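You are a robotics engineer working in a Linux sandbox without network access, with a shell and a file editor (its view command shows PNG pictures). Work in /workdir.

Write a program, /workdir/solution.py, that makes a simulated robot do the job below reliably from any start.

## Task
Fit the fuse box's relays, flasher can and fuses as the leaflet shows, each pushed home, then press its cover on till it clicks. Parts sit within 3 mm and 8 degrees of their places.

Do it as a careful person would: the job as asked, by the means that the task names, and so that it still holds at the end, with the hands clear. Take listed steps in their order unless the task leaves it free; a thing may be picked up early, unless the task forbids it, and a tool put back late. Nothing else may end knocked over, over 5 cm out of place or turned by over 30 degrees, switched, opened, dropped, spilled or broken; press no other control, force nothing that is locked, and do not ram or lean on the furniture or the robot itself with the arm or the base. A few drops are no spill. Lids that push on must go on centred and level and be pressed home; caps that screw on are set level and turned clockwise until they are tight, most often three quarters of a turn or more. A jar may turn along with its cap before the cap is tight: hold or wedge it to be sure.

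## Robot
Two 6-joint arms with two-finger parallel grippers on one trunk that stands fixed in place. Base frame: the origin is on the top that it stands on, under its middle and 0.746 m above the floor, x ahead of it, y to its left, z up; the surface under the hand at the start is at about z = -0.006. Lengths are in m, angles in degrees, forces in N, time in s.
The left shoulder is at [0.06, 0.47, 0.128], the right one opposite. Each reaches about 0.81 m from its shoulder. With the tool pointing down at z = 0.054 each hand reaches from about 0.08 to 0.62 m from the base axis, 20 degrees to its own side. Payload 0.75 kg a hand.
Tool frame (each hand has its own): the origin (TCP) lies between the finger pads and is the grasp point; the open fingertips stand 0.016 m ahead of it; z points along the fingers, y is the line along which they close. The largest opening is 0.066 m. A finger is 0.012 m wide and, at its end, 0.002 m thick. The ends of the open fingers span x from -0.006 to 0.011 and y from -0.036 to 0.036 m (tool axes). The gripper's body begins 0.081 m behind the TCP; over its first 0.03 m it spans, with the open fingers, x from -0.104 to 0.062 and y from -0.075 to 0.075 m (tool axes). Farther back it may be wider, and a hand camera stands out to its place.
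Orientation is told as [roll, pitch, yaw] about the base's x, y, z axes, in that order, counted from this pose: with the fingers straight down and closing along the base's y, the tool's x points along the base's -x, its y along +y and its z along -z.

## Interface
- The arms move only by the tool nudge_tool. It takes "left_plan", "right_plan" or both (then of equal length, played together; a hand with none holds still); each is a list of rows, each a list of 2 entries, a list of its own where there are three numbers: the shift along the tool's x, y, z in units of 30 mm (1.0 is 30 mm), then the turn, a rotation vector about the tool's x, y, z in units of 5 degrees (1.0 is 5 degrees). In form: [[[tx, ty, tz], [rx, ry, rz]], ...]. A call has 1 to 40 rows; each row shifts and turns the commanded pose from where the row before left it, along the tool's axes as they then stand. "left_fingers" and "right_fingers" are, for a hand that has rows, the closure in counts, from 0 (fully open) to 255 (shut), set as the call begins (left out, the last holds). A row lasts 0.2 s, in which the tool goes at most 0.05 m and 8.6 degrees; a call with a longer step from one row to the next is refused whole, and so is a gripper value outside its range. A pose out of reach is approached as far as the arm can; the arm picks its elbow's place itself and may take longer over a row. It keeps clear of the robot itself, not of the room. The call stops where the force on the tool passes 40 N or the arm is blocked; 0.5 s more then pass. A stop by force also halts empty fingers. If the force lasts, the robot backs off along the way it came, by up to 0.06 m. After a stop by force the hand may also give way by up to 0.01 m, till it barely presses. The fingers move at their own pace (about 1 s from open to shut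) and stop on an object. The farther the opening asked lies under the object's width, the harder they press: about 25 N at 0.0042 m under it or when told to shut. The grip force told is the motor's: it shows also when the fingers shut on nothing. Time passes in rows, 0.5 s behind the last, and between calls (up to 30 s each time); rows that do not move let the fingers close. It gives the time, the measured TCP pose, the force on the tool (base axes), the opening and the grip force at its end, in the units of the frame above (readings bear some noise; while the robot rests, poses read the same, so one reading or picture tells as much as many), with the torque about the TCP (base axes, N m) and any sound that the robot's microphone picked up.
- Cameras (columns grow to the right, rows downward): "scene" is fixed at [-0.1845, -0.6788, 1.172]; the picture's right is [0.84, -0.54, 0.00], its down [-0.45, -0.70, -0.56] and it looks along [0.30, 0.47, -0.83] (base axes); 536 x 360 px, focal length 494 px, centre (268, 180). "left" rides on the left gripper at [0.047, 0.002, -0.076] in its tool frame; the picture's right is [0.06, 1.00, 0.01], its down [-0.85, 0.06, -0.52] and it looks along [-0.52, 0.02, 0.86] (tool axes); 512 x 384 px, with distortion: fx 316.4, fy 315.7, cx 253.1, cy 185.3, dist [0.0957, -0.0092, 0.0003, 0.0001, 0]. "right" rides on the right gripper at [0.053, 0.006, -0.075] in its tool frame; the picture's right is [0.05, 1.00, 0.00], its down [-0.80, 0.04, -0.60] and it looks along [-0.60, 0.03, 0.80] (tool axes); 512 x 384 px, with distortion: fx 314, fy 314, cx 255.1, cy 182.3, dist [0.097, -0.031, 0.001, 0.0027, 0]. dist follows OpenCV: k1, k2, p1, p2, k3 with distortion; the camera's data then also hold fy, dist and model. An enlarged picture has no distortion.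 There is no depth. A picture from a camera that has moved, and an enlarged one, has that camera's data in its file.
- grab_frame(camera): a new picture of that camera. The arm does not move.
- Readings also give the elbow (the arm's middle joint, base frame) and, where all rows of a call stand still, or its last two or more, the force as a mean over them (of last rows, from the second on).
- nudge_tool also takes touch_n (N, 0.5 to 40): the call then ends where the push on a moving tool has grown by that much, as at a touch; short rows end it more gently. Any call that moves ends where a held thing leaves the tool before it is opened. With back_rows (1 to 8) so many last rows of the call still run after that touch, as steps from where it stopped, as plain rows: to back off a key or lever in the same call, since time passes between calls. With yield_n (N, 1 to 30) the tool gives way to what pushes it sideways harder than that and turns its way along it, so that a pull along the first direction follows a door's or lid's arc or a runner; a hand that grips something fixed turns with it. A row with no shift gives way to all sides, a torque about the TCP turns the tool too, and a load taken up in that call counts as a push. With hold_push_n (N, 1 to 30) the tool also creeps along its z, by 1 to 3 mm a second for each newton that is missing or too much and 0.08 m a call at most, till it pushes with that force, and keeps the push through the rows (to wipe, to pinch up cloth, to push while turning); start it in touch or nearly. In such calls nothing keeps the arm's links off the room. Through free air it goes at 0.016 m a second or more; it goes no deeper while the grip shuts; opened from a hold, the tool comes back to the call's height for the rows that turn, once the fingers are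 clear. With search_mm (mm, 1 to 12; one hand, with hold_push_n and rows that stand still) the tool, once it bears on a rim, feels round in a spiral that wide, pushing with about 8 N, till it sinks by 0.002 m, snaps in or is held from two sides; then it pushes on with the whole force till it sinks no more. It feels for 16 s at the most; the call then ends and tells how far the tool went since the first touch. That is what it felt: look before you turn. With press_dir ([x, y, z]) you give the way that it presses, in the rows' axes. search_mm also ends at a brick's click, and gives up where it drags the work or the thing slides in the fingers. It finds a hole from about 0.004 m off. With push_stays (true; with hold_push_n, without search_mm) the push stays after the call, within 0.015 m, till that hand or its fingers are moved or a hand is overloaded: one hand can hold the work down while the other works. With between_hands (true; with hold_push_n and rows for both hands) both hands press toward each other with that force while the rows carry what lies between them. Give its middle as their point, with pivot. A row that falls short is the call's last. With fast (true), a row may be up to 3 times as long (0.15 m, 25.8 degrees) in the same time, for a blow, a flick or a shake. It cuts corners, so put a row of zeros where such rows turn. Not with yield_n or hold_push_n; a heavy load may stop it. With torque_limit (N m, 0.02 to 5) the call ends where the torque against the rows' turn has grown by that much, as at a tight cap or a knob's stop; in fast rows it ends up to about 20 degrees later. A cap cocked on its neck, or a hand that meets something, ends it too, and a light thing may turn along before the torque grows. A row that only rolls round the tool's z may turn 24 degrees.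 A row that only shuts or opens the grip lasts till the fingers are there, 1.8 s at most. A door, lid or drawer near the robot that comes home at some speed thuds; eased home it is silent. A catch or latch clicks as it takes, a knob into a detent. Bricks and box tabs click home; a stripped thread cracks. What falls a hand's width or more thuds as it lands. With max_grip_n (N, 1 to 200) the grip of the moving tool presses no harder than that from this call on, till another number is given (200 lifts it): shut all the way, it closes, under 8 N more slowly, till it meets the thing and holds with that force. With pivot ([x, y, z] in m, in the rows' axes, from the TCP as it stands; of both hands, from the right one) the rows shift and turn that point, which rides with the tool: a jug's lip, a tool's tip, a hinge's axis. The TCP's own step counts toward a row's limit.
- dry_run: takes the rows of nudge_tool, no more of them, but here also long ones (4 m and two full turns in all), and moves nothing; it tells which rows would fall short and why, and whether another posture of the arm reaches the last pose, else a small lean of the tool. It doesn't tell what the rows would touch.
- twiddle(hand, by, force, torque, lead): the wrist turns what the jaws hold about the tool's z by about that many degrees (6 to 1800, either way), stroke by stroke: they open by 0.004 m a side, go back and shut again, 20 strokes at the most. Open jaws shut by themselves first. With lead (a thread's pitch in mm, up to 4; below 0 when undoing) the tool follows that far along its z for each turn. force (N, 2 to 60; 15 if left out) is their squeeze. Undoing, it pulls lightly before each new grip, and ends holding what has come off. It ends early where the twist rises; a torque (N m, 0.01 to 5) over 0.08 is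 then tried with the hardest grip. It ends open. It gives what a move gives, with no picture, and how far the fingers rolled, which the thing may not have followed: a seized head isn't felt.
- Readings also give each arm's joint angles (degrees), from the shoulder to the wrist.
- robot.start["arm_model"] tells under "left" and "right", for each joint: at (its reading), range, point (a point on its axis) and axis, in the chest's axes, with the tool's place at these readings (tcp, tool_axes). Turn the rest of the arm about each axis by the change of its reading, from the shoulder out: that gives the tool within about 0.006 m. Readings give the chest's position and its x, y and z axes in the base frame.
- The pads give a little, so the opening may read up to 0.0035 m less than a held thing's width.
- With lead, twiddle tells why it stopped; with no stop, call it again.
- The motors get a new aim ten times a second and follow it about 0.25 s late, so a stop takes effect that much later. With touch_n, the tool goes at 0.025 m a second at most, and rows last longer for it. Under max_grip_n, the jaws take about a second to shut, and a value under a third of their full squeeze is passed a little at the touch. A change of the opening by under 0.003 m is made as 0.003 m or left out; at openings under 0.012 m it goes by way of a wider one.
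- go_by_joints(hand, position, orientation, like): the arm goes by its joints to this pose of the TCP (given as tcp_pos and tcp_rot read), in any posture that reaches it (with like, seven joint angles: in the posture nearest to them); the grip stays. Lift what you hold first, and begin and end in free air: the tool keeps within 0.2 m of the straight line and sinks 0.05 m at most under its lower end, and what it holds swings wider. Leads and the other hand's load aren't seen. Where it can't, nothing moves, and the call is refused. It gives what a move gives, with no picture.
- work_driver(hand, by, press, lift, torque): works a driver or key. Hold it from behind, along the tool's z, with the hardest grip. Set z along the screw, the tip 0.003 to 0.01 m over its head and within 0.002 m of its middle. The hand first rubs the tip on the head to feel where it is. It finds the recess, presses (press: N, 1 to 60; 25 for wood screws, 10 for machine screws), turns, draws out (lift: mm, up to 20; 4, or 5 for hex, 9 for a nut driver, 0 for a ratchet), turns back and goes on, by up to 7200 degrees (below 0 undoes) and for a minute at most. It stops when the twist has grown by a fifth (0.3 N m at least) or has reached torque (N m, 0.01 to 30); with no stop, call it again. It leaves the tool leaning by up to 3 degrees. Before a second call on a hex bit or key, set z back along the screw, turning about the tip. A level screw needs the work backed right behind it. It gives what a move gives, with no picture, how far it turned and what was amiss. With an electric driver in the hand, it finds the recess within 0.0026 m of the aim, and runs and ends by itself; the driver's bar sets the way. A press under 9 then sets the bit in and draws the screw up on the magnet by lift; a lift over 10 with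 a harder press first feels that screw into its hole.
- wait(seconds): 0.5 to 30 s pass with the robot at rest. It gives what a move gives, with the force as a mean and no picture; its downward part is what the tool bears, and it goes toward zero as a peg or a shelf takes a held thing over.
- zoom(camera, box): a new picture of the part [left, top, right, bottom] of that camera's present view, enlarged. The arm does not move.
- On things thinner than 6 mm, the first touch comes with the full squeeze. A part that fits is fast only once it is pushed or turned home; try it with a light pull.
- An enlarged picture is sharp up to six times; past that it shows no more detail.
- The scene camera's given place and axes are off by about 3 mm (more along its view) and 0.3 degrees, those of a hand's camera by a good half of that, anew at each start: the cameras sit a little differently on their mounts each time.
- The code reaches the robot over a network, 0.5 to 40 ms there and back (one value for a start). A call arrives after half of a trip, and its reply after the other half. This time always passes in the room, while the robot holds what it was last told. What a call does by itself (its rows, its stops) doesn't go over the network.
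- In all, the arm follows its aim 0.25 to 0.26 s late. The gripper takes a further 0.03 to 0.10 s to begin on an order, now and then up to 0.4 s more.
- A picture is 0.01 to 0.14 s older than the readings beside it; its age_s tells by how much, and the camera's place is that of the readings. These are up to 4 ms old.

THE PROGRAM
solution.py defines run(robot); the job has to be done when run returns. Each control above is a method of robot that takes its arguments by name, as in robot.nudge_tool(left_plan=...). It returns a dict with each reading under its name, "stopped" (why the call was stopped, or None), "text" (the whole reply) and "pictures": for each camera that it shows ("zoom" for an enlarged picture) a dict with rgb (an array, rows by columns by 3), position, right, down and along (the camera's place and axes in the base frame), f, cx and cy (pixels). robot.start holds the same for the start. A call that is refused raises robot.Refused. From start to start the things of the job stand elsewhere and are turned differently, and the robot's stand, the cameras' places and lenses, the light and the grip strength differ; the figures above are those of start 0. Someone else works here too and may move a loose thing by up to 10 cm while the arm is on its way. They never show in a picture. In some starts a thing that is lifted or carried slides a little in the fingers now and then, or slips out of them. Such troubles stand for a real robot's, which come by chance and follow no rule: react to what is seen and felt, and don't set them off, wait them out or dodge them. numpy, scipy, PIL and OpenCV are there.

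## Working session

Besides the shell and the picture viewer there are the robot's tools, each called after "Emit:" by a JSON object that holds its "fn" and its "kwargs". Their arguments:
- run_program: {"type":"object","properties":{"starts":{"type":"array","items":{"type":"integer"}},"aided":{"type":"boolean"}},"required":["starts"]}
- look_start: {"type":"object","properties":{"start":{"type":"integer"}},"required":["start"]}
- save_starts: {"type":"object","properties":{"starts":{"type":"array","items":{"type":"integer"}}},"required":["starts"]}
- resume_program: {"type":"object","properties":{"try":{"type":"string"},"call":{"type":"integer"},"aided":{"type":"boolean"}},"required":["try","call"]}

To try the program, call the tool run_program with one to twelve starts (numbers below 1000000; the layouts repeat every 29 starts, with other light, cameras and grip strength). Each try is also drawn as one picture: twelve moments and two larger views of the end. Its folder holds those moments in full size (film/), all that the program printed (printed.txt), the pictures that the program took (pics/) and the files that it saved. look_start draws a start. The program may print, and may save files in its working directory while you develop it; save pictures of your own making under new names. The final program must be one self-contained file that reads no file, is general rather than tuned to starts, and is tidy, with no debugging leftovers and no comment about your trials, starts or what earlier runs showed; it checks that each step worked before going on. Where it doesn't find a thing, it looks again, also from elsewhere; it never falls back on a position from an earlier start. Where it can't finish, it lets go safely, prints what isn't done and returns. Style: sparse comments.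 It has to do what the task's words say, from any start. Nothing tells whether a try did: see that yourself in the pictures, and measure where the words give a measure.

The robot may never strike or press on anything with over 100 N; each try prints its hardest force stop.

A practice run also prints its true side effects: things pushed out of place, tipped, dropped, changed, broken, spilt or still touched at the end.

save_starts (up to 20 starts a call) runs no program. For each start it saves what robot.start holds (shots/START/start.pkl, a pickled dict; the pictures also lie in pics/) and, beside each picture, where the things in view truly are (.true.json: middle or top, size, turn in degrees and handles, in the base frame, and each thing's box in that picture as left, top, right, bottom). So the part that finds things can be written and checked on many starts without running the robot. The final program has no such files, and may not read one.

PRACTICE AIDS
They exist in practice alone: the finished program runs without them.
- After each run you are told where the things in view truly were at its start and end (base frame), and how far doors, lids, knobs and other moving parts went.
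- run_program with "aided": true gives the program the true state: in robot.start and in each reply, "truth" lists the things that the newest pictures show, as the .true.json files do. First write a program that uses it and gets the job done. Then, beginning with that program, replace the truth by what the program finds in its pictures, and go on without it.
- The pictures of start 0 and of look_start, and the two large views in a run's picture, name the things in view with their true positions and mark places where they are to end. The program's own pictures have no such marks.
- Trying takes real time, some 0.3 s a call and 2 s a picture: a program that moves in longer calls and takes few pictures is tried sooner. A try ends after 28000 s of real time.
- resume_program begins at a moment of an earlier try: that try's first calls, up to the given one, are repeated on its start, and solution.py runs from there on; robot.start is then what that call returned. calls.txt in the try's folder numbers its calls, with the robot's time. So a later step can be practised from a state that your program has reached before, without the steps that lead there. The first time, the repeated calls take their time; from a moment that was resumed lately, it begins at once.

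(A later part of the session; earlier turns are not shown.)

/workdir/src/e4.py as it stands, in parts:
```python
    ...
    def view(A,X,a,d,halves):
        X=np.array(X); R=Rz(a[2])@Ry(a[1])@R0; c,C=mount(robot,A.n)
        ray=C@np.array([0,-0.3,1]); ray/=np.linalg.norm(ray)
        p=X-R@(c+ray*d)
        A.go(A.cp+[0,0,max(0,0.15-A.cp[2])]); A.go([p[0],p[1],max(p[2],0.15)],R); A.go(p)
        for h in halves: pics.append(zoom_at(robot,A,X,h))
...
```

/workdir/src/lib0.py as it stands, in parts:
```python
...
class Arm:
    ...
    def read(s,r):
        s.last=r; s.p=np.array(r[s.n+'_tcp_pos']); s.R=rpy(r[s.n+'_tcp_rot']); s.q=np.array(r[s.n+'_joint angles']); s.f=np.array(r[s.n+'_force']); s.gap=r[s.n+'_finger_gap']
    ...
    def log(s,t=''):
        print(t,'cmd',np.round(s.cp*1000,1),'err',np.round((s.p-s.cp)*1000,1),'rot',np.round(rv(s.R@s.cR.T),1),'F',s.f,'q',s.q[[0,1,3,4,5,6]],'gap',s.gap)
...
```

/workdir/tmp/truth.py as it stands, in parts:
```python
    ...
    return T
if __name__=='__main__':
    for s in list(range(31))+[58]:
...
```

View /workdir/tmp/m.png

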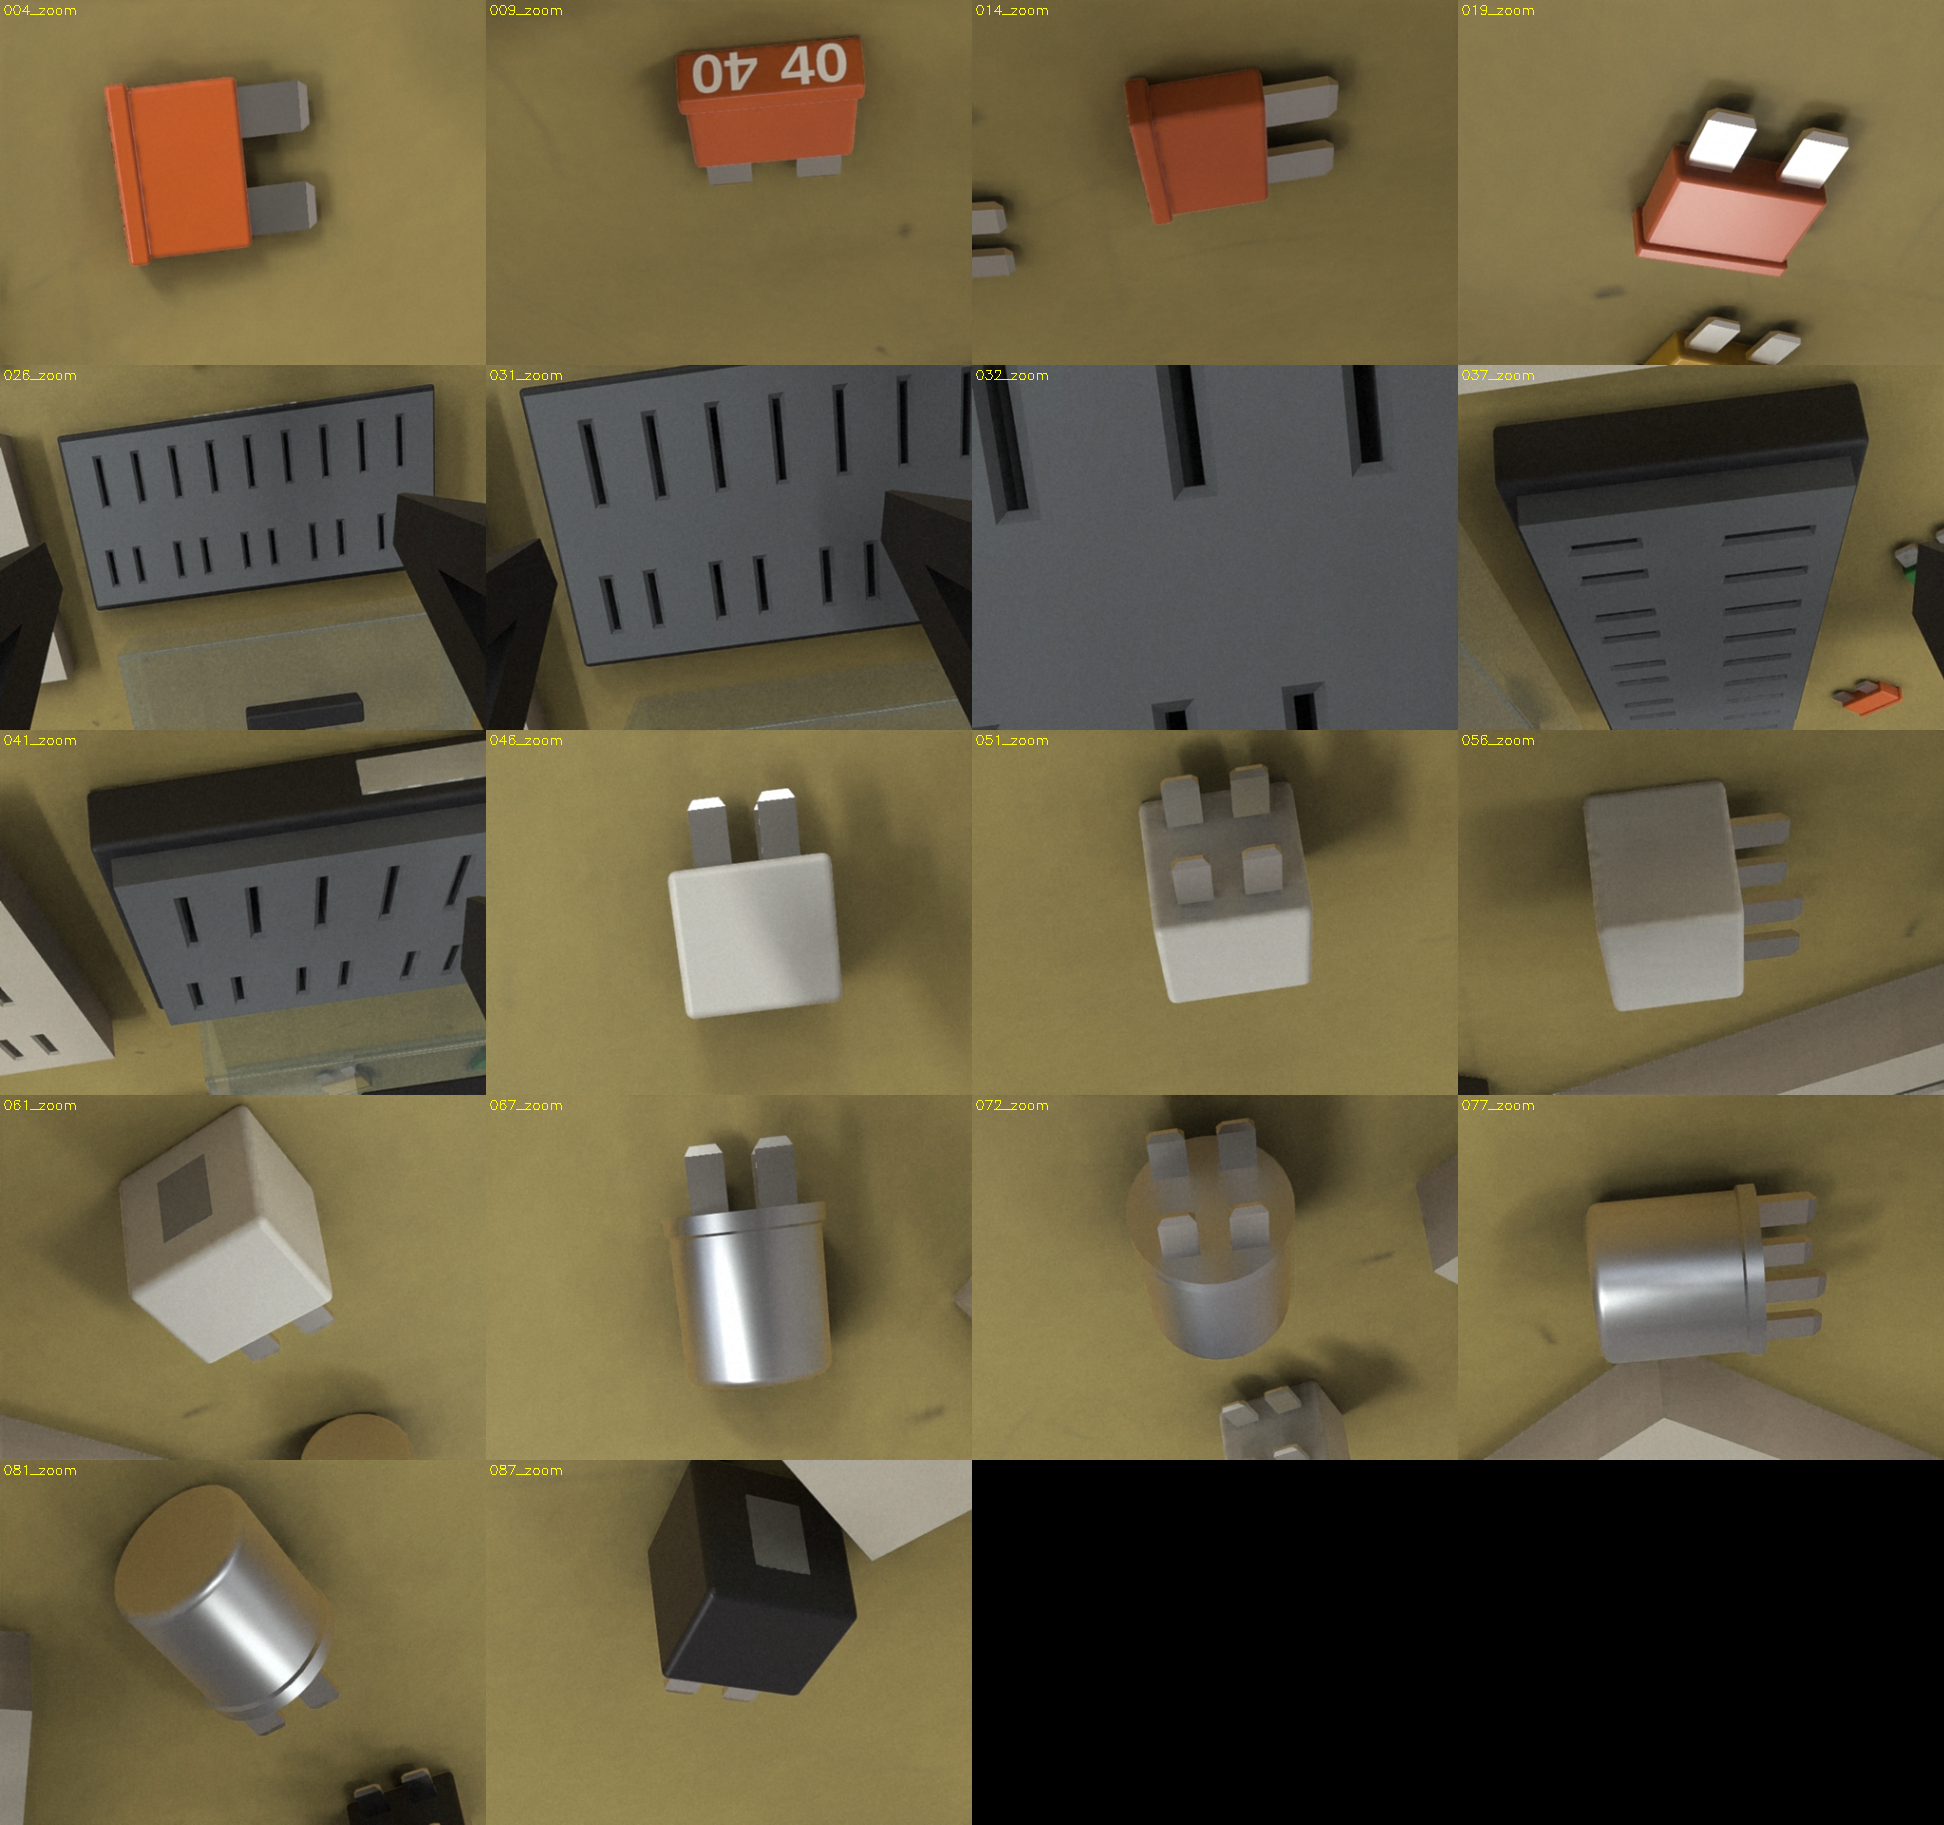

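```bash
cd /workdir; cat > src/a_geom.py <<'E'
"""Fits relays, flasher can and fuses into the fuse box as its leaflet shows, then presses the cover on."""
import cv2
import numpy as np
from scipy import ndimage
from scipy.spatial import ConvexHull
from scipy.spatial.transform import Rotation

MM = 0.001
X, Y, Z = np.eye(3)


# ---------------------------------------------------------------- poses

def rot(degrees):
    return cv2.Rodrigues(np.radians(np.asarray(degrees, float)))[0]


def rotvec(R):
    return np.degrees(Rotation.from_matrix(R[:3, :3]).as_rotvec())


def pose(R=None, p=None):
    T = np.eye(4)
    if R is not None:
        T[:3, :3] = R[:3, :3]
    if p is not None:
        T[:3, 3] = p
    return T


def shift(p):
    return pose(p=p)


def turn(degrees):
    return pose(rot(degrees))


def inv(T):
    return pose(T[:3, :3].T, -T[:3, :3].T @ T[:3, 3])


def apply(T, points):
    return np.asarray(points, float) @ T[:3, :3].T + T[:3, 3]


def norm(v):
    return np.linalg.norm(v, axis=-1)


def unit(v):
    v = np.asarray(v, float)
    return v / np.maximum(norm(v), 1e-12)[..., None]


def heading(v):
    return np.degrees(np.arctan2(v[1], v[0]))


def wrap(angle, period=360):
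    return (angle + period / 2) % period - period / 2


def apart(A, B):
    """Distance (m) and angle (degrees) between two poses."""
    return norm(A[:3, 3] - B[:3, 3]), norm(rotvec(A[:3, :3].T @ B[:3, :3]))


def blend(A, B, t):
    return pose(A[:3, :3] @ rot(t * rotvec(A[:3, :3].T @ B[:3, :3])), (1 - t) * A[:3, 3] + t * B[:3, 3])


E
cat > src/b_shape.py <<'E'
# ---------------------------------------------------------------- shapes

class Shape:
    """Points on the edges of convex solids; sizes are given in mm and scaled."""

    def __init__(self, scale, spacing):
        self.unit, self.spacing = scale * MM, spacing
        self.rows, self.solids, self.corners = [], [], []

    def edge(self, a, b, face1, face2, radius=0.0, mode="any", dark=(0, 0, 0), tag=0, spacing=None):
        """mode: 'any' is seen with either face, 'outline' with one, 'both' with both."""
        a, b = np.array(a, float), np.array(b, float)
        n = max(1, int(round(norm(b - a) / (spacing or self.spacing))))
        kind = ("any", "outline", "both").index(mode)
        for t in (np.arange(n) + 0.5) / n:
            self.rows.append(np.r_[(a + t * (b - a)) * self.unit, unit(b - a), unit(face1), unit(face2), dark,
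                                   radius * self.unit, kind, len(self.solids), tag])

    def solid(self, corners):
        corners = np.array(corners, float) * self.unit
        self.solids.append(np.unique(ConvexHull(corners).equations.round(7), axis=0))
        self.corners.append(corners)

    def block(self, low, high, radius=0.0, tag=0, spacing=None, skip=()):
        ends = np.array([np.add(low, radius), np.subtract(high, radius)], float)
        for along in range(3):
            u, v = (along + 1) % 3, (along + 2) % 3
            for i in (0, 1):
                for j in (0, 1):
                    if (u, i) in skip or (v, j) in skip:
                        continue
                    a, b = ends[0].copy(), ends[1].copy()
                    a[u] = b[u] = ends[i, u]
                    a[v] = b[v] = ends[j, v]
                    self.edge(a, b, np.eye(3)[u] * (2 * i - 1), np.eye(3)[v] * (2 * j - 1), radius,
                              tag=tag, spacing=spacing)
        self.solid([(x, y, z) for x in (low[0], high[0]) for y in (low[1], high[1]) for z in (low[2], high[2])])

    def drum(self, r, low, high, radius=0.0, sides=40):
        ring = [rot(Z * 360 * k / sides) @ X for k in range(sides + 2)]
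        for a, b, c in zip(ring, ring[1:], ring[2:]):
            for z, face, bend in ((low, -Z, 0.0), (high - radius, Z, radius)):
                self.edge(a * (r - bend) + Z * z, b * (r - bend) + Z * z, a + b, face, bend)
            self.edge(b * r + Z * low, b * r + Z * (high - radius), a + b, b + c, mode="outline")
        self.solid([a * r + Z * z for a in ring[:sides:2] for z in (low, high)])

    def done(self):
        rows = np.array(self.rows)
        self.point, self.tangent, self.face1, self.face2, self.dark = np.split(rows[:, :15], 5, axis=1)
        self.radius, self.mode, self.owner, self.tag = rows[:, 15:].T
        corners = np.vstack(self.corners)
        self.centre = (corners.min(0) + corners.max(0)) / 2
        return self

    def hides(self, points, eye, owner=None):
        hidden = np.zeros(len(points), bool)
        for k, planes in enumerate(self.solids):
            start = points @ planes[:, :3].T + planes[:, 3] + 0.12 * MM
            rate = (eye - points) @ planes[:, :3].T
            t = -start / np.where(np.abs(rate) < 1e-12, 1e-12, rate)
            enter = np.where(rate <= -1e-12, t, 0).max(1).clip(0)
            hit = enter < np.where(rate > -1e-12, t, 1).min(1).clip(None, 1)
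            hidden |= hit if owner is None else hit & (owner != k)
        return hidden

    def seen_from(self, eye):
        """Indices and places of the edge points that an eye at this place sees."""
        sight = unit(eye - self.point)
        one, two = (sight * self.face1).sum(1) > 0, (sight * self.face2).sum(1) > 0
        index = np.flatnonzero(np.choose(self.mode.astype(int), [one | two, one ^ two, one & two]))
        out = unit(self.face1[index] + self.face2[index])
        side = unit(np.cross(self.tangent[index], sight[index]))
        side *= np.sign((side * out).sum(1))[:, None]
        points = self.point[index] + self.radius[index, None] * np.where((one ^ two)[index, None], side, out)
        clear = ~self.hides(points, eye, self.owner[index])
        return index[clear], points[clear]


E
cat > src/c_view.py <<'E'
# ---------------------------------------------------------------- pictures

def sample(image, uv):
    uv = np.asarray(uv, np.float32)
    flat = uv.reshape(uv.shape[0], -1, 2)
    out = cv2.remap(image, flat, None, cv2.INTER_LINEAR, borderMode=cv2.BORDER_REPLICATE)
    return out.reshape(uv.shape[:-1] + image.shape[2:])


class View:
    """An undistorted picture, the pose of its camera and a mask of what the robot hides in it."""

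    def __init__(self, picture, camera):
        self.rgb = np.ascontiguousarray(picture["rgb"])
        self.f = picture["f"]
        self.centre = np.array([picture["cx"], picture["cy"]]) - 0.5
        self.size = np.array(self.rgb.shape[1::-1])
        self.camera = camera
        self.hidden = np.zeros(self.rgb.shape[:2], np.uint8)
        self.tone = np.log(cv2.GaussianBlur(self.rgb.astype(np.float32), (0, 0), 0.9) + 25)
        self.channels = {}

    def project(self, points):
        local = apply(inv(self.camera), points)
        return self.centre + self.f * local[..., :2] / np.maximum(local[..., 2:], 1e-3)

    def rays(self, uv):
        flat = (np.asarray(uv, float) - self.centre) / self.f
        return unit(np.concatenate([flat, np.ones_like(flat[..., :1])], -1) @ self.camera[:3, :3].T)

    def on_level(self, uv, z):
        rays, eye = self.rays(uv), self.camera[:3, 3]
        return eye + rays * (z - eye[2]) / np.minimum(rays[..., 2:], -1e-3)

    def pixels(self, point):
        """Pixels per metre at this point."""
        return self.f / max(apply(inv(self.camera), point)[2], 0.02)

    def shows(self, uv, margin=3):
        inside = np.all((uv >= margin) & (uv <= self.size - 1 - margin), axis=-1)
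        at = np.clip(np.round(uv), 0, self.size - 1).astype(int)
        return inside & (self.hidden[at[..., 1], at[..., 0]] == 0)

    def hide(self, corners, margin=0.0):
        corners = corners[apply(inv(self.camera), corners)[:, 2] > 0.01]
        if len(corners) >= 3:
            hull = cv2.convexHull(np.clip(self.project(corners), -2e4, 2e4).astype(np.int32))
            cv2.fillConvexPoly(self.hidden, hull, 1)
            cv2.polylines(self.hidden, [hull], True, 1, 1 + int(2 * margin * min(map(self.pixels, corners))))

    def outline(self, shape, T):
        """The shape's visible edge points: index, place, pixel, normal in the picture, and its dark side."""
        index, local = shape.seen_from(apply(inv(T), self.camera[:3, 3]))
        points = apply(T, local)
        uv = self.project(points)
        along = unit(self.project(points + shape.tangent[index] @ T[:3, :3].T * 1e-4) - uv)
        normal = along[:, ::-1] * [-1, 1]
        dark = ((self.project(points + shape.dark[index] @ T[:3, :3].T * 1e-4) - uv) * normal).sum(1)
        return index, points, uv, normal, np.sign(dark.round(6))

    def edge_channels(self, step):
        """Edge strength for each of 12 directions, on a grid of step pixels."""
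        if step not in self.channels:
            tone = cv2.GaussianBlur(self.tone, (0, 0), max(0.5, 0.3 * step))
            gx, gy = (cv2.Sobel(tone, cv2.CV_32F, *d, scale=0.125) for d in ((1, 0), (0, 1)))
            xx, xy, yy = (gx * gx).sum(2), (gx * gy).sum(2), (gy * gy).sum(2)
            angle, power = 0.5 * np.arctan2(2 * xy, xx - yy), np.hypot(2 * xy, xx - yy)
            floor = max(12 * float(np.median(power)), (0.09 / max(3.0, step)) ** 2)
            strength = power / (power + floor + 0.5 * cv2.GaussianBlur(power, (0, 0), 1.5 * step))
            layers = []
            for k in range(12):
                layer = (strength * np.cos(angle - np.pi * k / 12) ** 16).astype(np.float32)
                layer[self.hidden > 0] = 0.15
                layers.append(cv2.dilate(layer, np.ones((step | 1, step | 1), np.uint8))[::step, ::step])
            self.channels[step] = np.array(layers)
        return self.channels[step]

    def edges_along(self, uv, normal, dark, reach):
        """The strongest edges across each point: their offsets in pixels and weights."""
        offsets = np.arange(-reach - 2, reach + 3)
        line = uv[:, None] + normal[:, None] * offsets[:, None]
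        along = (normal[:, ::-1] * [1, -1])[:, None]
        profile = sum(sample(self.tone, line + along * k) for k in (-3, -1.5, 0, 1.5, 3)) / 5
        slope = (profile[:, 2:] - profile[:, :-2]) / 2
        size = np.where(dark[:, None] * slope.sum(2) > 0, 0, norm(slope))
        left, mid, right = size[:, :-2], size[:, 1:-1], size[:, 2:]
        peak = (mid > left) & (mid >= right) & self.shows(line[:, 2:-2], 1)
        place = offsets[2:-2] + 0.5 * (right - left) / np.maximum(2 * mid - left - right, 1e-9)
        power = np.where(peak, mid, 0) ** 2
        floor = max(3.5 * float(np.median(norm(slope))), 0.012) ** 2
        rival = np.where(dark == 0, 0.06, 1.0)[:, None] * power.max(1, keepdims=True)
        weight = power / (power + min(floor, 0.03 ** 2) + np.maximum(rival - power, 0))
        best = np.argsort(-weight, axis=1)[:, :5]
        weight = np.take_along_axis(weight, best, 1)
        return np.where(weight > 0, np.take_along_axis(place, best, 1), 0), weight ** 2


class Fit:
    """A shape's pose as found in a picture, and how many of its edges were there."""

    def __init__(self, T, support=(), tags=(), information=None):
        self.T, self.support, self.tags, self.information = T, np.array(support), np.array(tags), information
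        self.score = float(self.support.sum() / (len(self.support) + 4))

    def share(self, tags):
        chosen = np.isin(self.tags, tags)
        return float(self.support[chosen].sum() / (chosen.sum() + 1))


def belief(metres, degrees, axes=np.eye(3)):
    """The information matrix of a pose that is known this well along and about these axes."""
    A = np.kron(np.eye(2), axes[:3, :3])
    return A @ np.diag(np.r_[np.ones(3) * metres, np.ones(3) * np.radians(degrees)] ** -2.0) @ A.T


def refine(view, shape, T, prior, reach, anchor=None, rounds=5):
    """Moves a pose until the shape's edges lie on the picture's; the anchor pose pulls with the prior's weight."""
    anchor = T if anchor is None else anchor
    fine = float(np.clip(0.13 * MM * view.pixels(apply(T, shape.centre)), 0.8, 1.6))
    wide = max(reach * view.pixels(apply(T, shape.centre)) / 2, 1.5 * fine)
    sigmas = np.geomspace(wide, fine, rounds * 3).reshape(rounds, 3)
    for stage in list(sigmas) + [[fine] * 3]:
        index, points, uv, normal, dark = view.outline(shape, T)
        seen = view.shows(uv)
        if seen.sum() < 12:
            return Fit(T)
        index, points, uv, normal, dark = index[seen], points[seen], uv[seen], normal[seen], dark[seen]
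        offsets, weights = view.edges_along(uv, normal, dark, int(2.5 * stage[0]) + 2)
        middle = apply(T, shape.centre)
        local = apply(inv(view.camera), points)
        push = np.c_[normal, -(normal * local[:, :2]).sum(1) / local[:, 2]] * view.f / local[:, 2:]
        push = push @ view.camera[:3, :3].T
        J = np.c_[push, np.cross(points - middle, push)]
        away = np.r_[middle - apply(anchor, shape.centre), np.radians(rotvec(T[:3, :3] @ anchor[:3, :3].T))]
        step = np.zeros(6)
        for sigma in np.repeat(stage, 2):
            likely = weights * np.exp(-0.5 * ((offsets - (J @ step)[:, None]) / sigma) ** 2)
            total = likely.sum(1)
            target = (likely * offsets).sum(1) / (total + 1e-12)
            trust = total / (total + 0.15) / (2 * sigma) ** 2
            information = (J.T * trust) @ J
            step = np.linalg.solve(information + prior, J.T @ (trust * target) - prior @ away)
        T = shift(middle + step[:3]) @ turn(np.degrees(step[3:])) @ shift(-middle) @ T
    support = (np.sqrt(weights) * np.exp(-0.5 * ((offsets - (J @ step)[:, None]) / (1.3 * fine)) ** 2)).max(1)
    return Fit(T, support, shape.tag[index], information)


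def slide(view, shape, poses, reach, grain, keep=4):
    """Slides each pose's outline over the picture; gives the best (score, moved pose, pose)."""
    pixels = view.pixels(apply(poses[0], shape.centre))
    step = int(np.clip(round(grain * pixels), 1, 10))
    n = int(np.clip(reach * pixels / step, 1, 110))
    layers = np.pad(view.edge_channels(step), ((0, 0), (2 * n, 2 * n), (2 * n, 2 * n)), constant_values=0.15)
    grid = np.arange(-n, n + 1)
    far = 0.03 * (grid[:, None] ** 2 + grid ** 2) / n ** 2
    found = []
    for T in poses:
        _, _, uv, normal, _ = view.outline(shape, T)
        cells = np.round(uv / step).astype(int) + n
        bins = np.round(np.arctan2(normal[:, 1], normal[:, 0]) * 12 / np.pi).astype(int) % 12
        near = np.all((cells >= 0) & (cells + 2 * n < layers.shape[:0:-1]), axis=1)
        total = np.zeros((2 * n + 1, 2 * n + 1), np.float32)
        for (u, v), k in zip(cells[near], bins[near]):
            total += layers[k, v:v + 2 * n + 1, u:u + 2 * n + 1]
        total = total / (near.sum() + 4) - far
        middle = apply(T, shape.centre)
        for _ in range(min(keep, 1 + 8 // len(poses))):
            v, u = np.unravel_index(total.argmax(), total.shape)
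            moved = view.camera[:3, :2] @ [u - n, v - n] * step / view.pixels(middle)
            found.append((float(total[v, u]), shift(moved) @ T, T))
            total[max(v - 3, 0):v + 4, max(u - 3, 0):u + 4] = -1
    return sorted(found, key=lambda item: -item[0])[:keep]


E
cat > tmp/dbg.py <<'E'
import pickle,glob,sys,time
import numpy as np,cv2
np.set_printoptions(suppress=True,linewidth=200,precision=2)
def draw(view,items,k=1,text='',gain=1.0):
    im=cv2.resize(view.rgb[...,::-1].copy(),None,fx=k,fy=k,interpolation=cv2.INTER_CUBIC)
    if gain!=1: im=(255*(im/255.)**(1/gain)).astype(np.uint8)
    cs,_=cv2.findContours(cv2.resize(view.hidden,None,fx=k,fy=k,interpolation=cv2.INTER_NEAREST),cv2.RETR_LIST,cv2.CHAIN_APPROX_SIMPLE); cv2.drawContours(im,cs,-1,(255,0,255),1)
    for (shape,T),col in zip(items,[(0,255,0),(0,0,255),(255,255,0),(255,0,0)]*9):
        uv=view.outline(shape,T)[2]
        for u in (uv+0.5)*k-0.5:
            if np.abs(u).max()<5000: cv2.circle(im,tuple(np.round(u*16).astype(int).tolist()),12,col,-1,cv2.LINE_AA,4)
    cv2.putText(im,text,(3,14),0,0.45,(0,0,0),3); cv2.putText(im,text,(3,14),0,0.45,(0,255,255),1)
    return im
def sheet(ims,cols,out='/workdir/tmp/m.png',sc=1):
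    H=max(i.shape[0] for i in ims); W=max(i.shape[1] for i in ims)
    ims=[np.pad(i,((0,H-i.shape[0]),(0,W-i.shape[1]),(0,0))) for i in ims]
    while len(ims)%cols: ims.append(ims[0]*0)
    im=np.vstack([np.hstack(ims[i:i+cols]) for i in range(0,len(ims),cols)])
    cv2.imwrite(out,im if sc==1 else cv2.resize(im,None,fx=sc,fy=sc,interpolation=cv2.INTER_AREA))
E
cat > tmp/g1.py <<'E'
for f in ('src/a_geom','src/b_shape','src/c_view','tmp/dbg'): exec(open(f'/workdir/{f}.py').read())
pics=pickle.load(open('/workdir/runs/009_start9/e4.pkl','rb'))
V=[View(p,pose(np.c_[p['right'],p['down'],p['along']],p['position'])) for p in pics]
v=V[4]
uv=np.array([[60,443-365],[433,391-365],[433,561-365],[98,606-365]])/0.95
g=cv2.cvtColor(v.rgb,cv2.COLOR_RGB2GRAY); bh=cv2.morphologyEx(g,cv2.MORPH_BLACKHAT,np.ones((11,11),np.uint8))
n,lab,st,cen=cv2.connectedComponentsWithStats((bh>40).astype(np.uint8))
H=cv2.getPerspectiveTransform(uv.astype(np.float32),np.float32([[104,-48],[-104,-48],[-104,48],[104,48]]))
ok=(st[:,4]>80)&(st[:,4]<500)&(st[:,2]<25)
P=cv2.perspectiveTransform(cen[ok][None],H)[0]; print(P[np.lexsort((P[:,0],P[:,1]>0))].T.round(1))
E
python3 tmp/g1.py
```

```text
[[-84.9 -63.4 -42.1 -20.7   0.7  22.1  43.5  64.7  86.  -72.7 -48.2 -31.9  -7.3   9.1  33.4  49.7  74.1  90.3]
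 [-24.5 -24.8 -24.8 -24.4 -24.2 -25.2 -25.1 -25.5 -25.4  25.2  25.3  25.9  25.4  25.6  25.1  25.1  25.4  24.9]]
```

```bash
cd /workdir; cat > tmp/g2.py <<'E'
for f in ('src/a_geom','src/b_shape','src/c_view','tmp/dbg'): exec(open(f'/workdir/{f}.py').read())
pics=pickle.load(open('/workdir/runs/009_start9/e4.pkl','rb'))
V=[View(p,pose(np.c_[p['right'],p['down'],p['along']],p['position'])) for p in pics]
def tune(make,par,free,views,Ts,its=6,pri=belief(0.05,10)):
    for it in range(its):
        sh=make(par); rows=[]; res=[]
        Ts=[refine(v,sh,T,pri,0.001 if it<3 else 0.0005).T for v,T in zip(views,Ts)]
        alt=[make({**par,k:par[k]+1e-3}) for k in free]
        for i,(v,T) in enumerate(zip(views,Ts)):
            idx,P,uv,n,dark=v.outline(sh,T); sg=max(1.0,v.pixels(P.mean(0))*0.0008/(1+it)**1.2)
            o,w=v.edges_along(uv,n,dark,int(3*sg)+2); l=w*np.exp(-.5*(o/sg)**2); t=(l*o).sum(1)/(l.sum(1)+1e-12); tr=np.sqrt(l.sum(1)/(l.sum(1)+0.15))*v.shows(uv)
            J=np.zeros((len(uv),len(free)+6*len(views)))
            for k,a in enumerate(alt):
                if len(a.point)!=len(sh.point): continue
                out=(apply(inv(T),P)-sh.point[idx])/np.maximum(sh.radius[idx],1e-9)[:,None]
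                d=a.point[idx]-sh.point[idx]+out*(a.radius-sh.radius)[idx,None]
                J[:,k]=((v.project(P+d@T[:3,:3].T)-uv)*n).sum(1)/1e-3
            for k in range(6):
                d=np.eye(3)[k]*1e-6 if k<3 else np.cross(np.eye(3)[k-3],P-P.mean(0))*1e-5
                J[:,len(free)+6*i+k]=((v.project(P+d)-uv)*n).sum(1)/1e-3
            rows.append(J*tr[:,None]); res.append(t*tr)
        A=np.vstack(rows); b=np.concatenate(res); d=np.linalg.solve(A.T@A+np.eye(A.shape[1])*0.05,A.T@b)
        for k,x in zip(free,d): par[k]+=x
    print({k:round(float(x),2) for k,x in par.items()},'rms',b.std().round(2))
    return Ts
def box(p):
    s=Shape(0.943,4)
    for x,y,l in [(21*(k-4),p['fy'],p['fl']) for k in range(9)]+[(p['rp']*(k-2)+d*p['rd'],p['ry'],p['rl']) for k in range(5) for d in (-1,1)]:
        for out,al,a,b in ((X,Y,p['w'],l),(-X,Y,p['w'],l),(Y,X,l,p['w']),(-Y,X,l,p['w'])):
            c=np.array([x,y,0]); bev=unit(Z*p['c']-out*p['d'])
            s.edge(c+out*a-al*b-Z*p['d'],c+out*a+al*b-Z*p['d'],bev,bev,dark=-out)
            s.edge(c+out*(a+p['c'])-al*b,c+out*(a+p['c'])+al*b,Z,bev)
    s.block((-p['tx'],-p['ty'],-p['th']),(p['tx'],p['ty'],0))
    s.block((-p['bx'],-p['by'],-p['bh']),(p['bx'],p['by'],-p['th']),p['r'])
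    return s.done()
if __name__=='__main__':
    par=dict(fy=-24.5,fl=12.2,rp=40,rd=8,ry=25,rl=9.3,w=1.2,c=1.2,d=1.5,tx=102,ty=47,th=10,bx=106,by=50.5,bh=30,r=1.5)
    sh=box(par); T0=pose(rot(Z*-82),[0.25,-0.016,0.024]); views=[V[i] for i in (4,5,7,8)]; Ts=[]
    for v in views:
        t=time.time()
        c=slide(v,sh,[shift(Z*h)@T0@turn(Z*a) for a in range(-6,7,2) for h in (-0.01,0,0.01,0.02)],0.03,0.002)
        fs=[refine(v,sh,T,belief(0.02,4),0.004) for _,T,_ in c]; f=max(fs,key=lambda f:f.score); print([round(x[0],2) for x in c],[round(x.score,2) for x in fs],time.time()-t); Ts.append(f.T)
    views.append(V[6]); Ts.append(Ts[1])
    Ts=tune(box,par,list(par),views,Ts,8)
    for T in Ts: print(T[:3,3]*1000,rotvec(T@inv(T0)))
    sheet([draw(v,[(box(par),T)],gain=1.4) for v,T in zip(views,Ts)],3)
E
python3 tmp/g2.py
```

```text
[0.73, 0.67, 0.67, 0.64] [0.58, 0.58, 0.58, 0.58] 0.397019624710083
[0.55, 0.53, 0.52, 0.51] [0.67, 0.66, 0.67, 0.66] 0.3413567543029785
[0.53, 0.51, 0.48, 0.46] [0.61, 0.6, 0.6, 0.6] 0.33922624588012695
[0.62, 0.61, 0.58, 0.57] [0.6, 0.6, 0.6, 0.6] 0.3315849304199219
{'fy': -24.39, 'fl': 13.75, 'rp': 40.07, 'rd': 7.99, 'ry': 24.22, 'rl': 10.45, 'w': 1.65, 'c': -0.48, 'd': 1.8, 'tx': 102.56, 'ty': 46.89, 'th': 10.0, 'bx': 105.94, 'by': 50.71, 'bh': 30.71, 'r': -0.02} rms 0.4
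[248.15  -9.39  19.17] [ 0.41  0.98 -0.1 ]
[249.43 -11.14  19.48] [ 0.36 -0.09 -0.29]
[252.14 -14.37  21.13] [ 0.32 -0.37 -0.79]
[249.05 -12.44  15.84] [-0.01  0.13  0.66]
[249.4  -11.28  20.52] [ 0.49 -3.78 -0.23]
```

View /workdir/tmp/m.png

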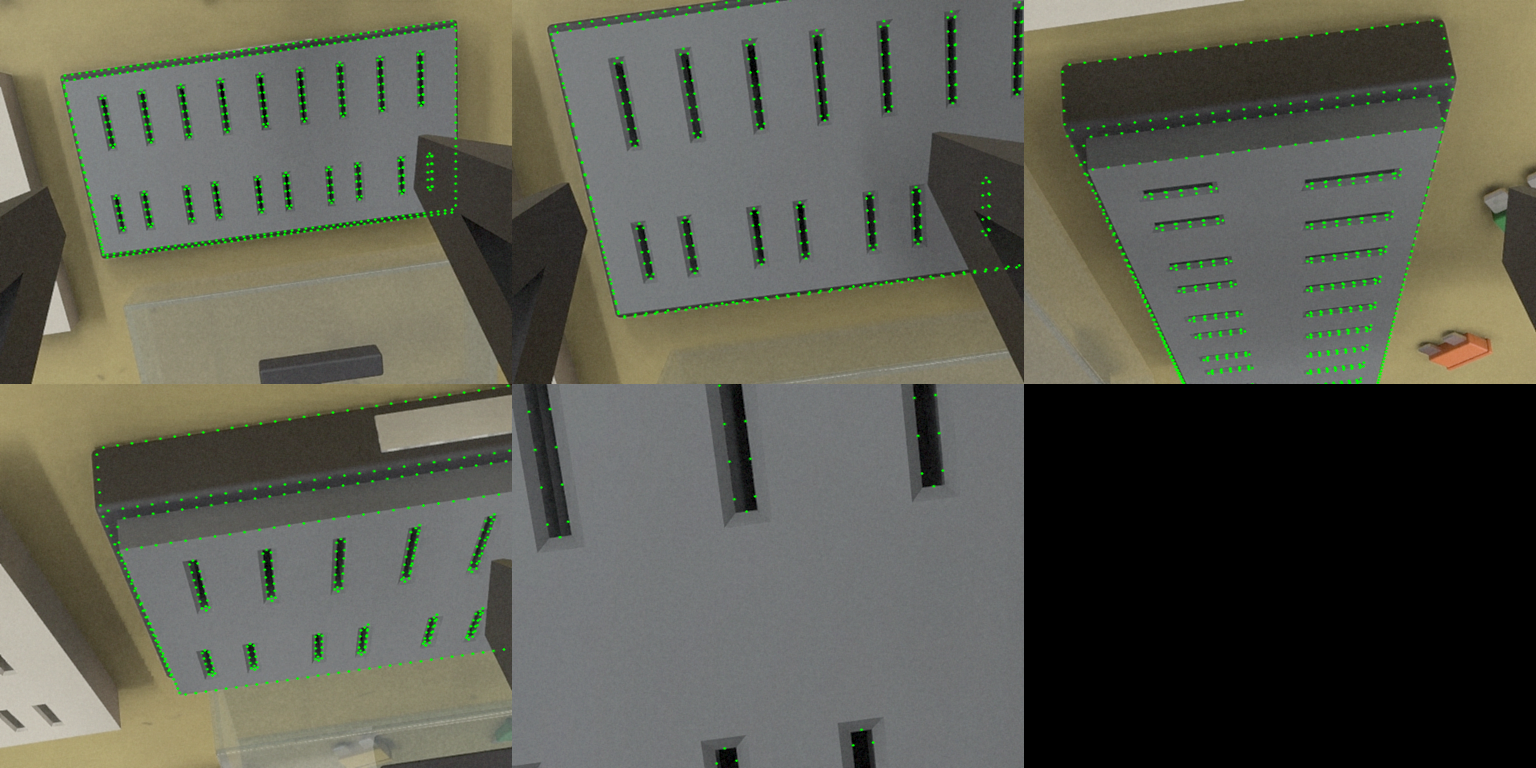

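```bash
cd /workdir; cat > tmp/g3.py <<'E'
__name__='x'
exec(open('/workdir/tmp/g2.py').read().replace("+al*b,Z,bev)","+al*b,Z,bev,mode='outline',dark=-out)"))
par=dict(fy=-24,fl=13,rp=40,rd=8,ry=24,rl=9.6,w=1.3,c=1.2,d=1.5,tx=102.5,ty=47,th=10,bx=106,by=50.5,bh=30,r=2.5)
sh=box(par); T0=pose(rot(Z*-82),[0.25,-0.016,0.024]); views=[V[i] for i in (4,5,7,8)]; Ts=[]
def find(v,sh,T0,g,reach=0.03):
    c=slide(v,sh,[shift(Z*h)@shift(T0[:3,3])@turn(Z*a)@pose(T0) for a in range(-4,5,2) for h in (-0.01,0,0.01)],reach,g)
    fs=[refine(v,sh,T,belief(0.02,2),2*g) for _,T,_ in c]; f=max(fs,key=lambda f:f.score); return f.T
Ts=[find(v,sh,T0,0.002) for v in views]
Ts=tune(box,par,[k for k in par if k not in 'c r'.split()],views,Ts,8)
def blade(s,x,y,p,tag=1):
    s.block((x-1,y-p['bw'],-p['bl']+1.5),(x+1,y+p['bw'],0),skip=((2,0),),tag=tag)
    for d in (-1,1): s.edge((x+d*0.3,y-p['bw']+0.8,-p['bl']),(x+d*0.3,y+p['bw']-0.8,-p['bl']),-Z,X*d-0.45*Z,mode='outline',tag=tag)
def fuse(p):
    s=Shape(0.943,1.5)
    s.block((-p['t'],-p['w'],0),(p['t'],p['w'],p['h']+1),0.6,skip=((2,1),)); s.block((-p['ht'],-14.6,p['h']),(p['ht'],14.6,p['H']),0.6)
    for d in (-1,1): blade(s,0,d*p['by'],p)
    return s.done()
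def relay(p):
    s=Shape(0.943,1.5)
    for d in (-1,1):
        s.edge((d*p['lx'],-p['ly'],p['H']+0.1),(d*p['lx'],p['ly'],p['H']+0.1),Z,Z); s.edge((-p['lx'],d*p['ly'],p['H']+0.1),(p['lx'],d*p['ly'],p['H']+0.1),Z,Z)
    s.block((-p['t'],-14,0),(p['t'],14,p['H']),p['r'])
    for d in (-1,1):
        for e in (-1,1): blade(s,e*p['bx'],d*p['by'],p)
    return s.done()
def can(p):
    s=Shape(0.943,1.5)
    s.drum(p['R'],0,p['h']); s.drum(p['t'],p['h'],p['H'],p['r'])
    for d in (-1,1):
        for e in (-1,1): blade(s,e*p['bx'],d*p['by'],p)
    return s.done()
def lying(c,yaw,tilt,mid): return pose(rot(Z*yaw)@rot(Y*tilt),c)@shift(-Z*mid*MM)
ims=[]
for make,par,ids,T0,fix in ((fuse,dict(t=3.5,w=14,h=19,ht=4.5,H=22.5,by=8,bw=4,bl=11),(0,1,2,3),lying([0.384,0.295,-0.001],73,87,5),()),
        (relay,dict(t=14,H=25,r=1.2,lx=8,ly=5,bx=8,by=6,bw=3.2,bl=11),(9,10,11,12),lying([0.284,-0.336,0.009],166+180,90,6),()),
        (can,dict(R=14.8,t=14,h=3,H=30,r=2,bx=8,by=6,bw=3.2,bl=11),(13,14,15,16),lying([0.204,-0.294,0.009],-34,92,9),('t',))):
    views=[V[i] for i in ids]; sh=make(par); Ts=[find(v,sh,T0,0.0008,0.015) for v in views]
    Ts=tune(make,par,[k for k in par if k not in fix],views,Ts,8,belief(0.02,1))
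    for v,T in zip(views,Ts):
        f=refine(v,make(par),T,belief(0.02,3),0.001); print((T[:3,3]-T0[:3,3])*1000,rotvec(T@inv(T0)),f.score)
        ims.append(draw(v,[(make(par),T)]))
sheet(ims,4,sc=0.8)
E
python3 tmp/g3.py
```

```text
{'fy': -24.03, 'fl': 13.0, 'rp': 40.02, 'rd': 8.01, 'ry': 24.5, 'rl': 9.93, 'w': 1.11, 'c': 1.2, 'd': 1.09, 'tx': 102.04, 'ty': 46.37, 'th': 10.0, 'bx': 107.15, 'by': 51.25, 'bh': 30.32, 'r': 2.5} rms 0.37
{'t': 3.69, 'w': 14.45, 'h': 19.0, 'ht': 4.54, 'H': 23.13, 'by': 8.47, 'bw': 3.79, 'bl': 9.69} rms 0.43
[ -4.15 -11.96  -5.34] [-2.89  1.05  5.8 ] 0.479046408796603
[-7.49 -4.1  -9.95] [-2.2  -0.77  5.97] 0.46877867870743056
[ 0.78 -5.46 -4.78] [-9.37  2.68  4.85] 0.4527808399667439
[ 4.97  2.9  10.7 ] [-3.28  4.13  4.5 ] 0.5696824430025513
{'t': 13.5, 'H': 25.11, 'r': 0.37, 'lx': 7.33, 'ly': 5.13, 'bx': 8.08, 'by': 6.0, 'bw': 3.27, 'bl': 11.02} rms 0.47
[ 0.44  4.23 -2.28] [ 0.25 -1.12 -0.83] 0.8792513599588472
[-2.77  2.96 -3.67] [-0.21 -0.9  -0.1 ] 0.8427540168374374
[ 0.03 -0.33 -1.95] [ 0.9  -0.61 -0.89] 0.7727269666383944
[-0.37  0.51 -3.36] [ 0.91 -0.09 -0.68] 0.7516873948781527
{'R': 14.83, 't': 14.0, 'h': 3.09, 'H': 29.9, 'r': 1.85, 'bx': 7.99, 'by': 6.0, 'bw': 3.24, 'bl': 11.03} rms 0.35
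[ 1.1   3.45 -1.12] [-0.13 -0.51 -1.04] 0.7438311624736105
[-1.95  1.94 -4.75] [-0.09 -0.33 -0.27] 0.6566012316044932
[-0.86 -0.    1.1 ] [ 0.27 -0.97 -1.09] 0.7073337852597632
[ 0.97 -0.9  -2.36] [ 0.22 -1.14 -1.31] 0.6517138362740675
```

View /workdir/tmp/m.png

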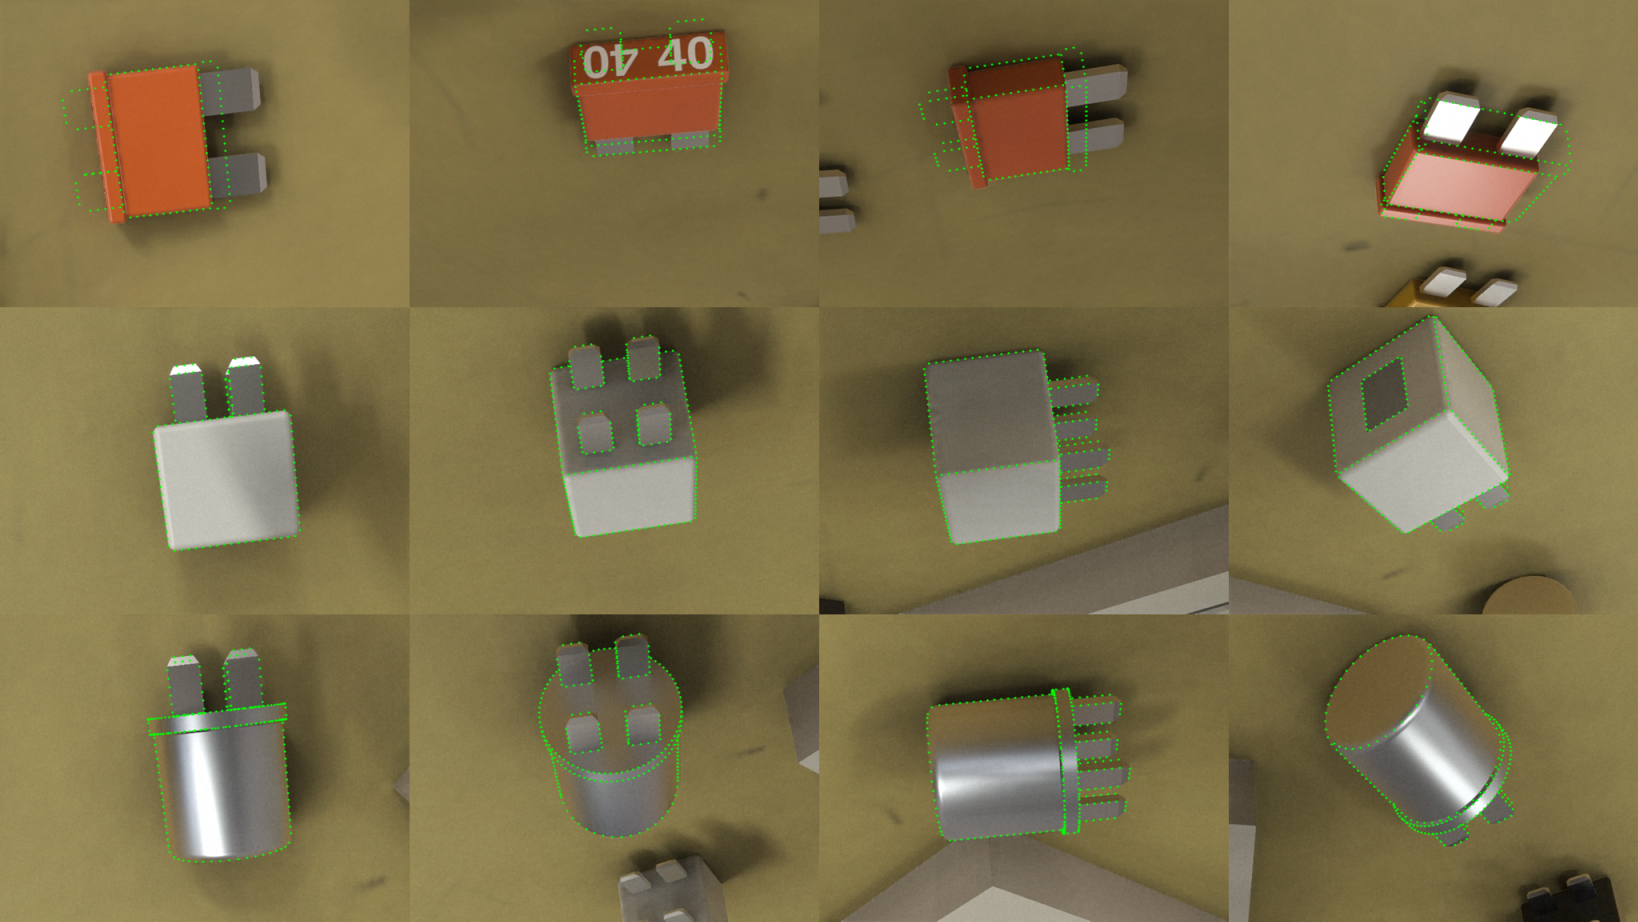

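```bash
cd /workdir; sed -i 's/,73,87,5)/,253,87,5)/; s/166+180,90,6),())/166+180,90,6),("t",))/' tmp/g3.py; python3 tmp/g3.py | sed -n 2,11p
```

```text
{'t': 3.33, 'w': 13.93, 'h': 18.72, 'ht': 4.47, 'H': 21.81, 'by': 8.24, 'bw': 4.11, 'bl': 11.06} rms 0.45
[-3.74 -4.08 -0.71] [-3.37  0.28  5.86] 0.8833642959798881
[-7.9  -0.45 -6.57] [-1.97 -1.63  5.1 ] 0.801257444527487
[ 0.23  2.96 -5.59] [-3.98  0.43  5.15] 0.7321596689071587
[ 6.4  -2.4   2.18] [-0.38  2.13  6.41] 0.7428873637473269
{'t': 14.0, 'H': 24.95, 'r': 0.87, 'lx': 7.47, 'ly': 5.12, 'bx': 8.04, 'by': 5.97, 'bw': 3.24, 'bl': 11.03} rms 0.48
[ 0.48  4.19 -1.71] [ 0.21 -1.19 -0.84] 0.8947579229025342
[-3.1   3.04 -3.36] [-0.01 -0.12 -0.08] 0.714920964921622
[-0.18 -1.42 -1.38] [ 1.16 -0.28 -1.2 ] 0.7581324032182614
[ 0.    0.19 -2.86] [ 1.63  0.65 -0.51] 0.7452851249747816
```

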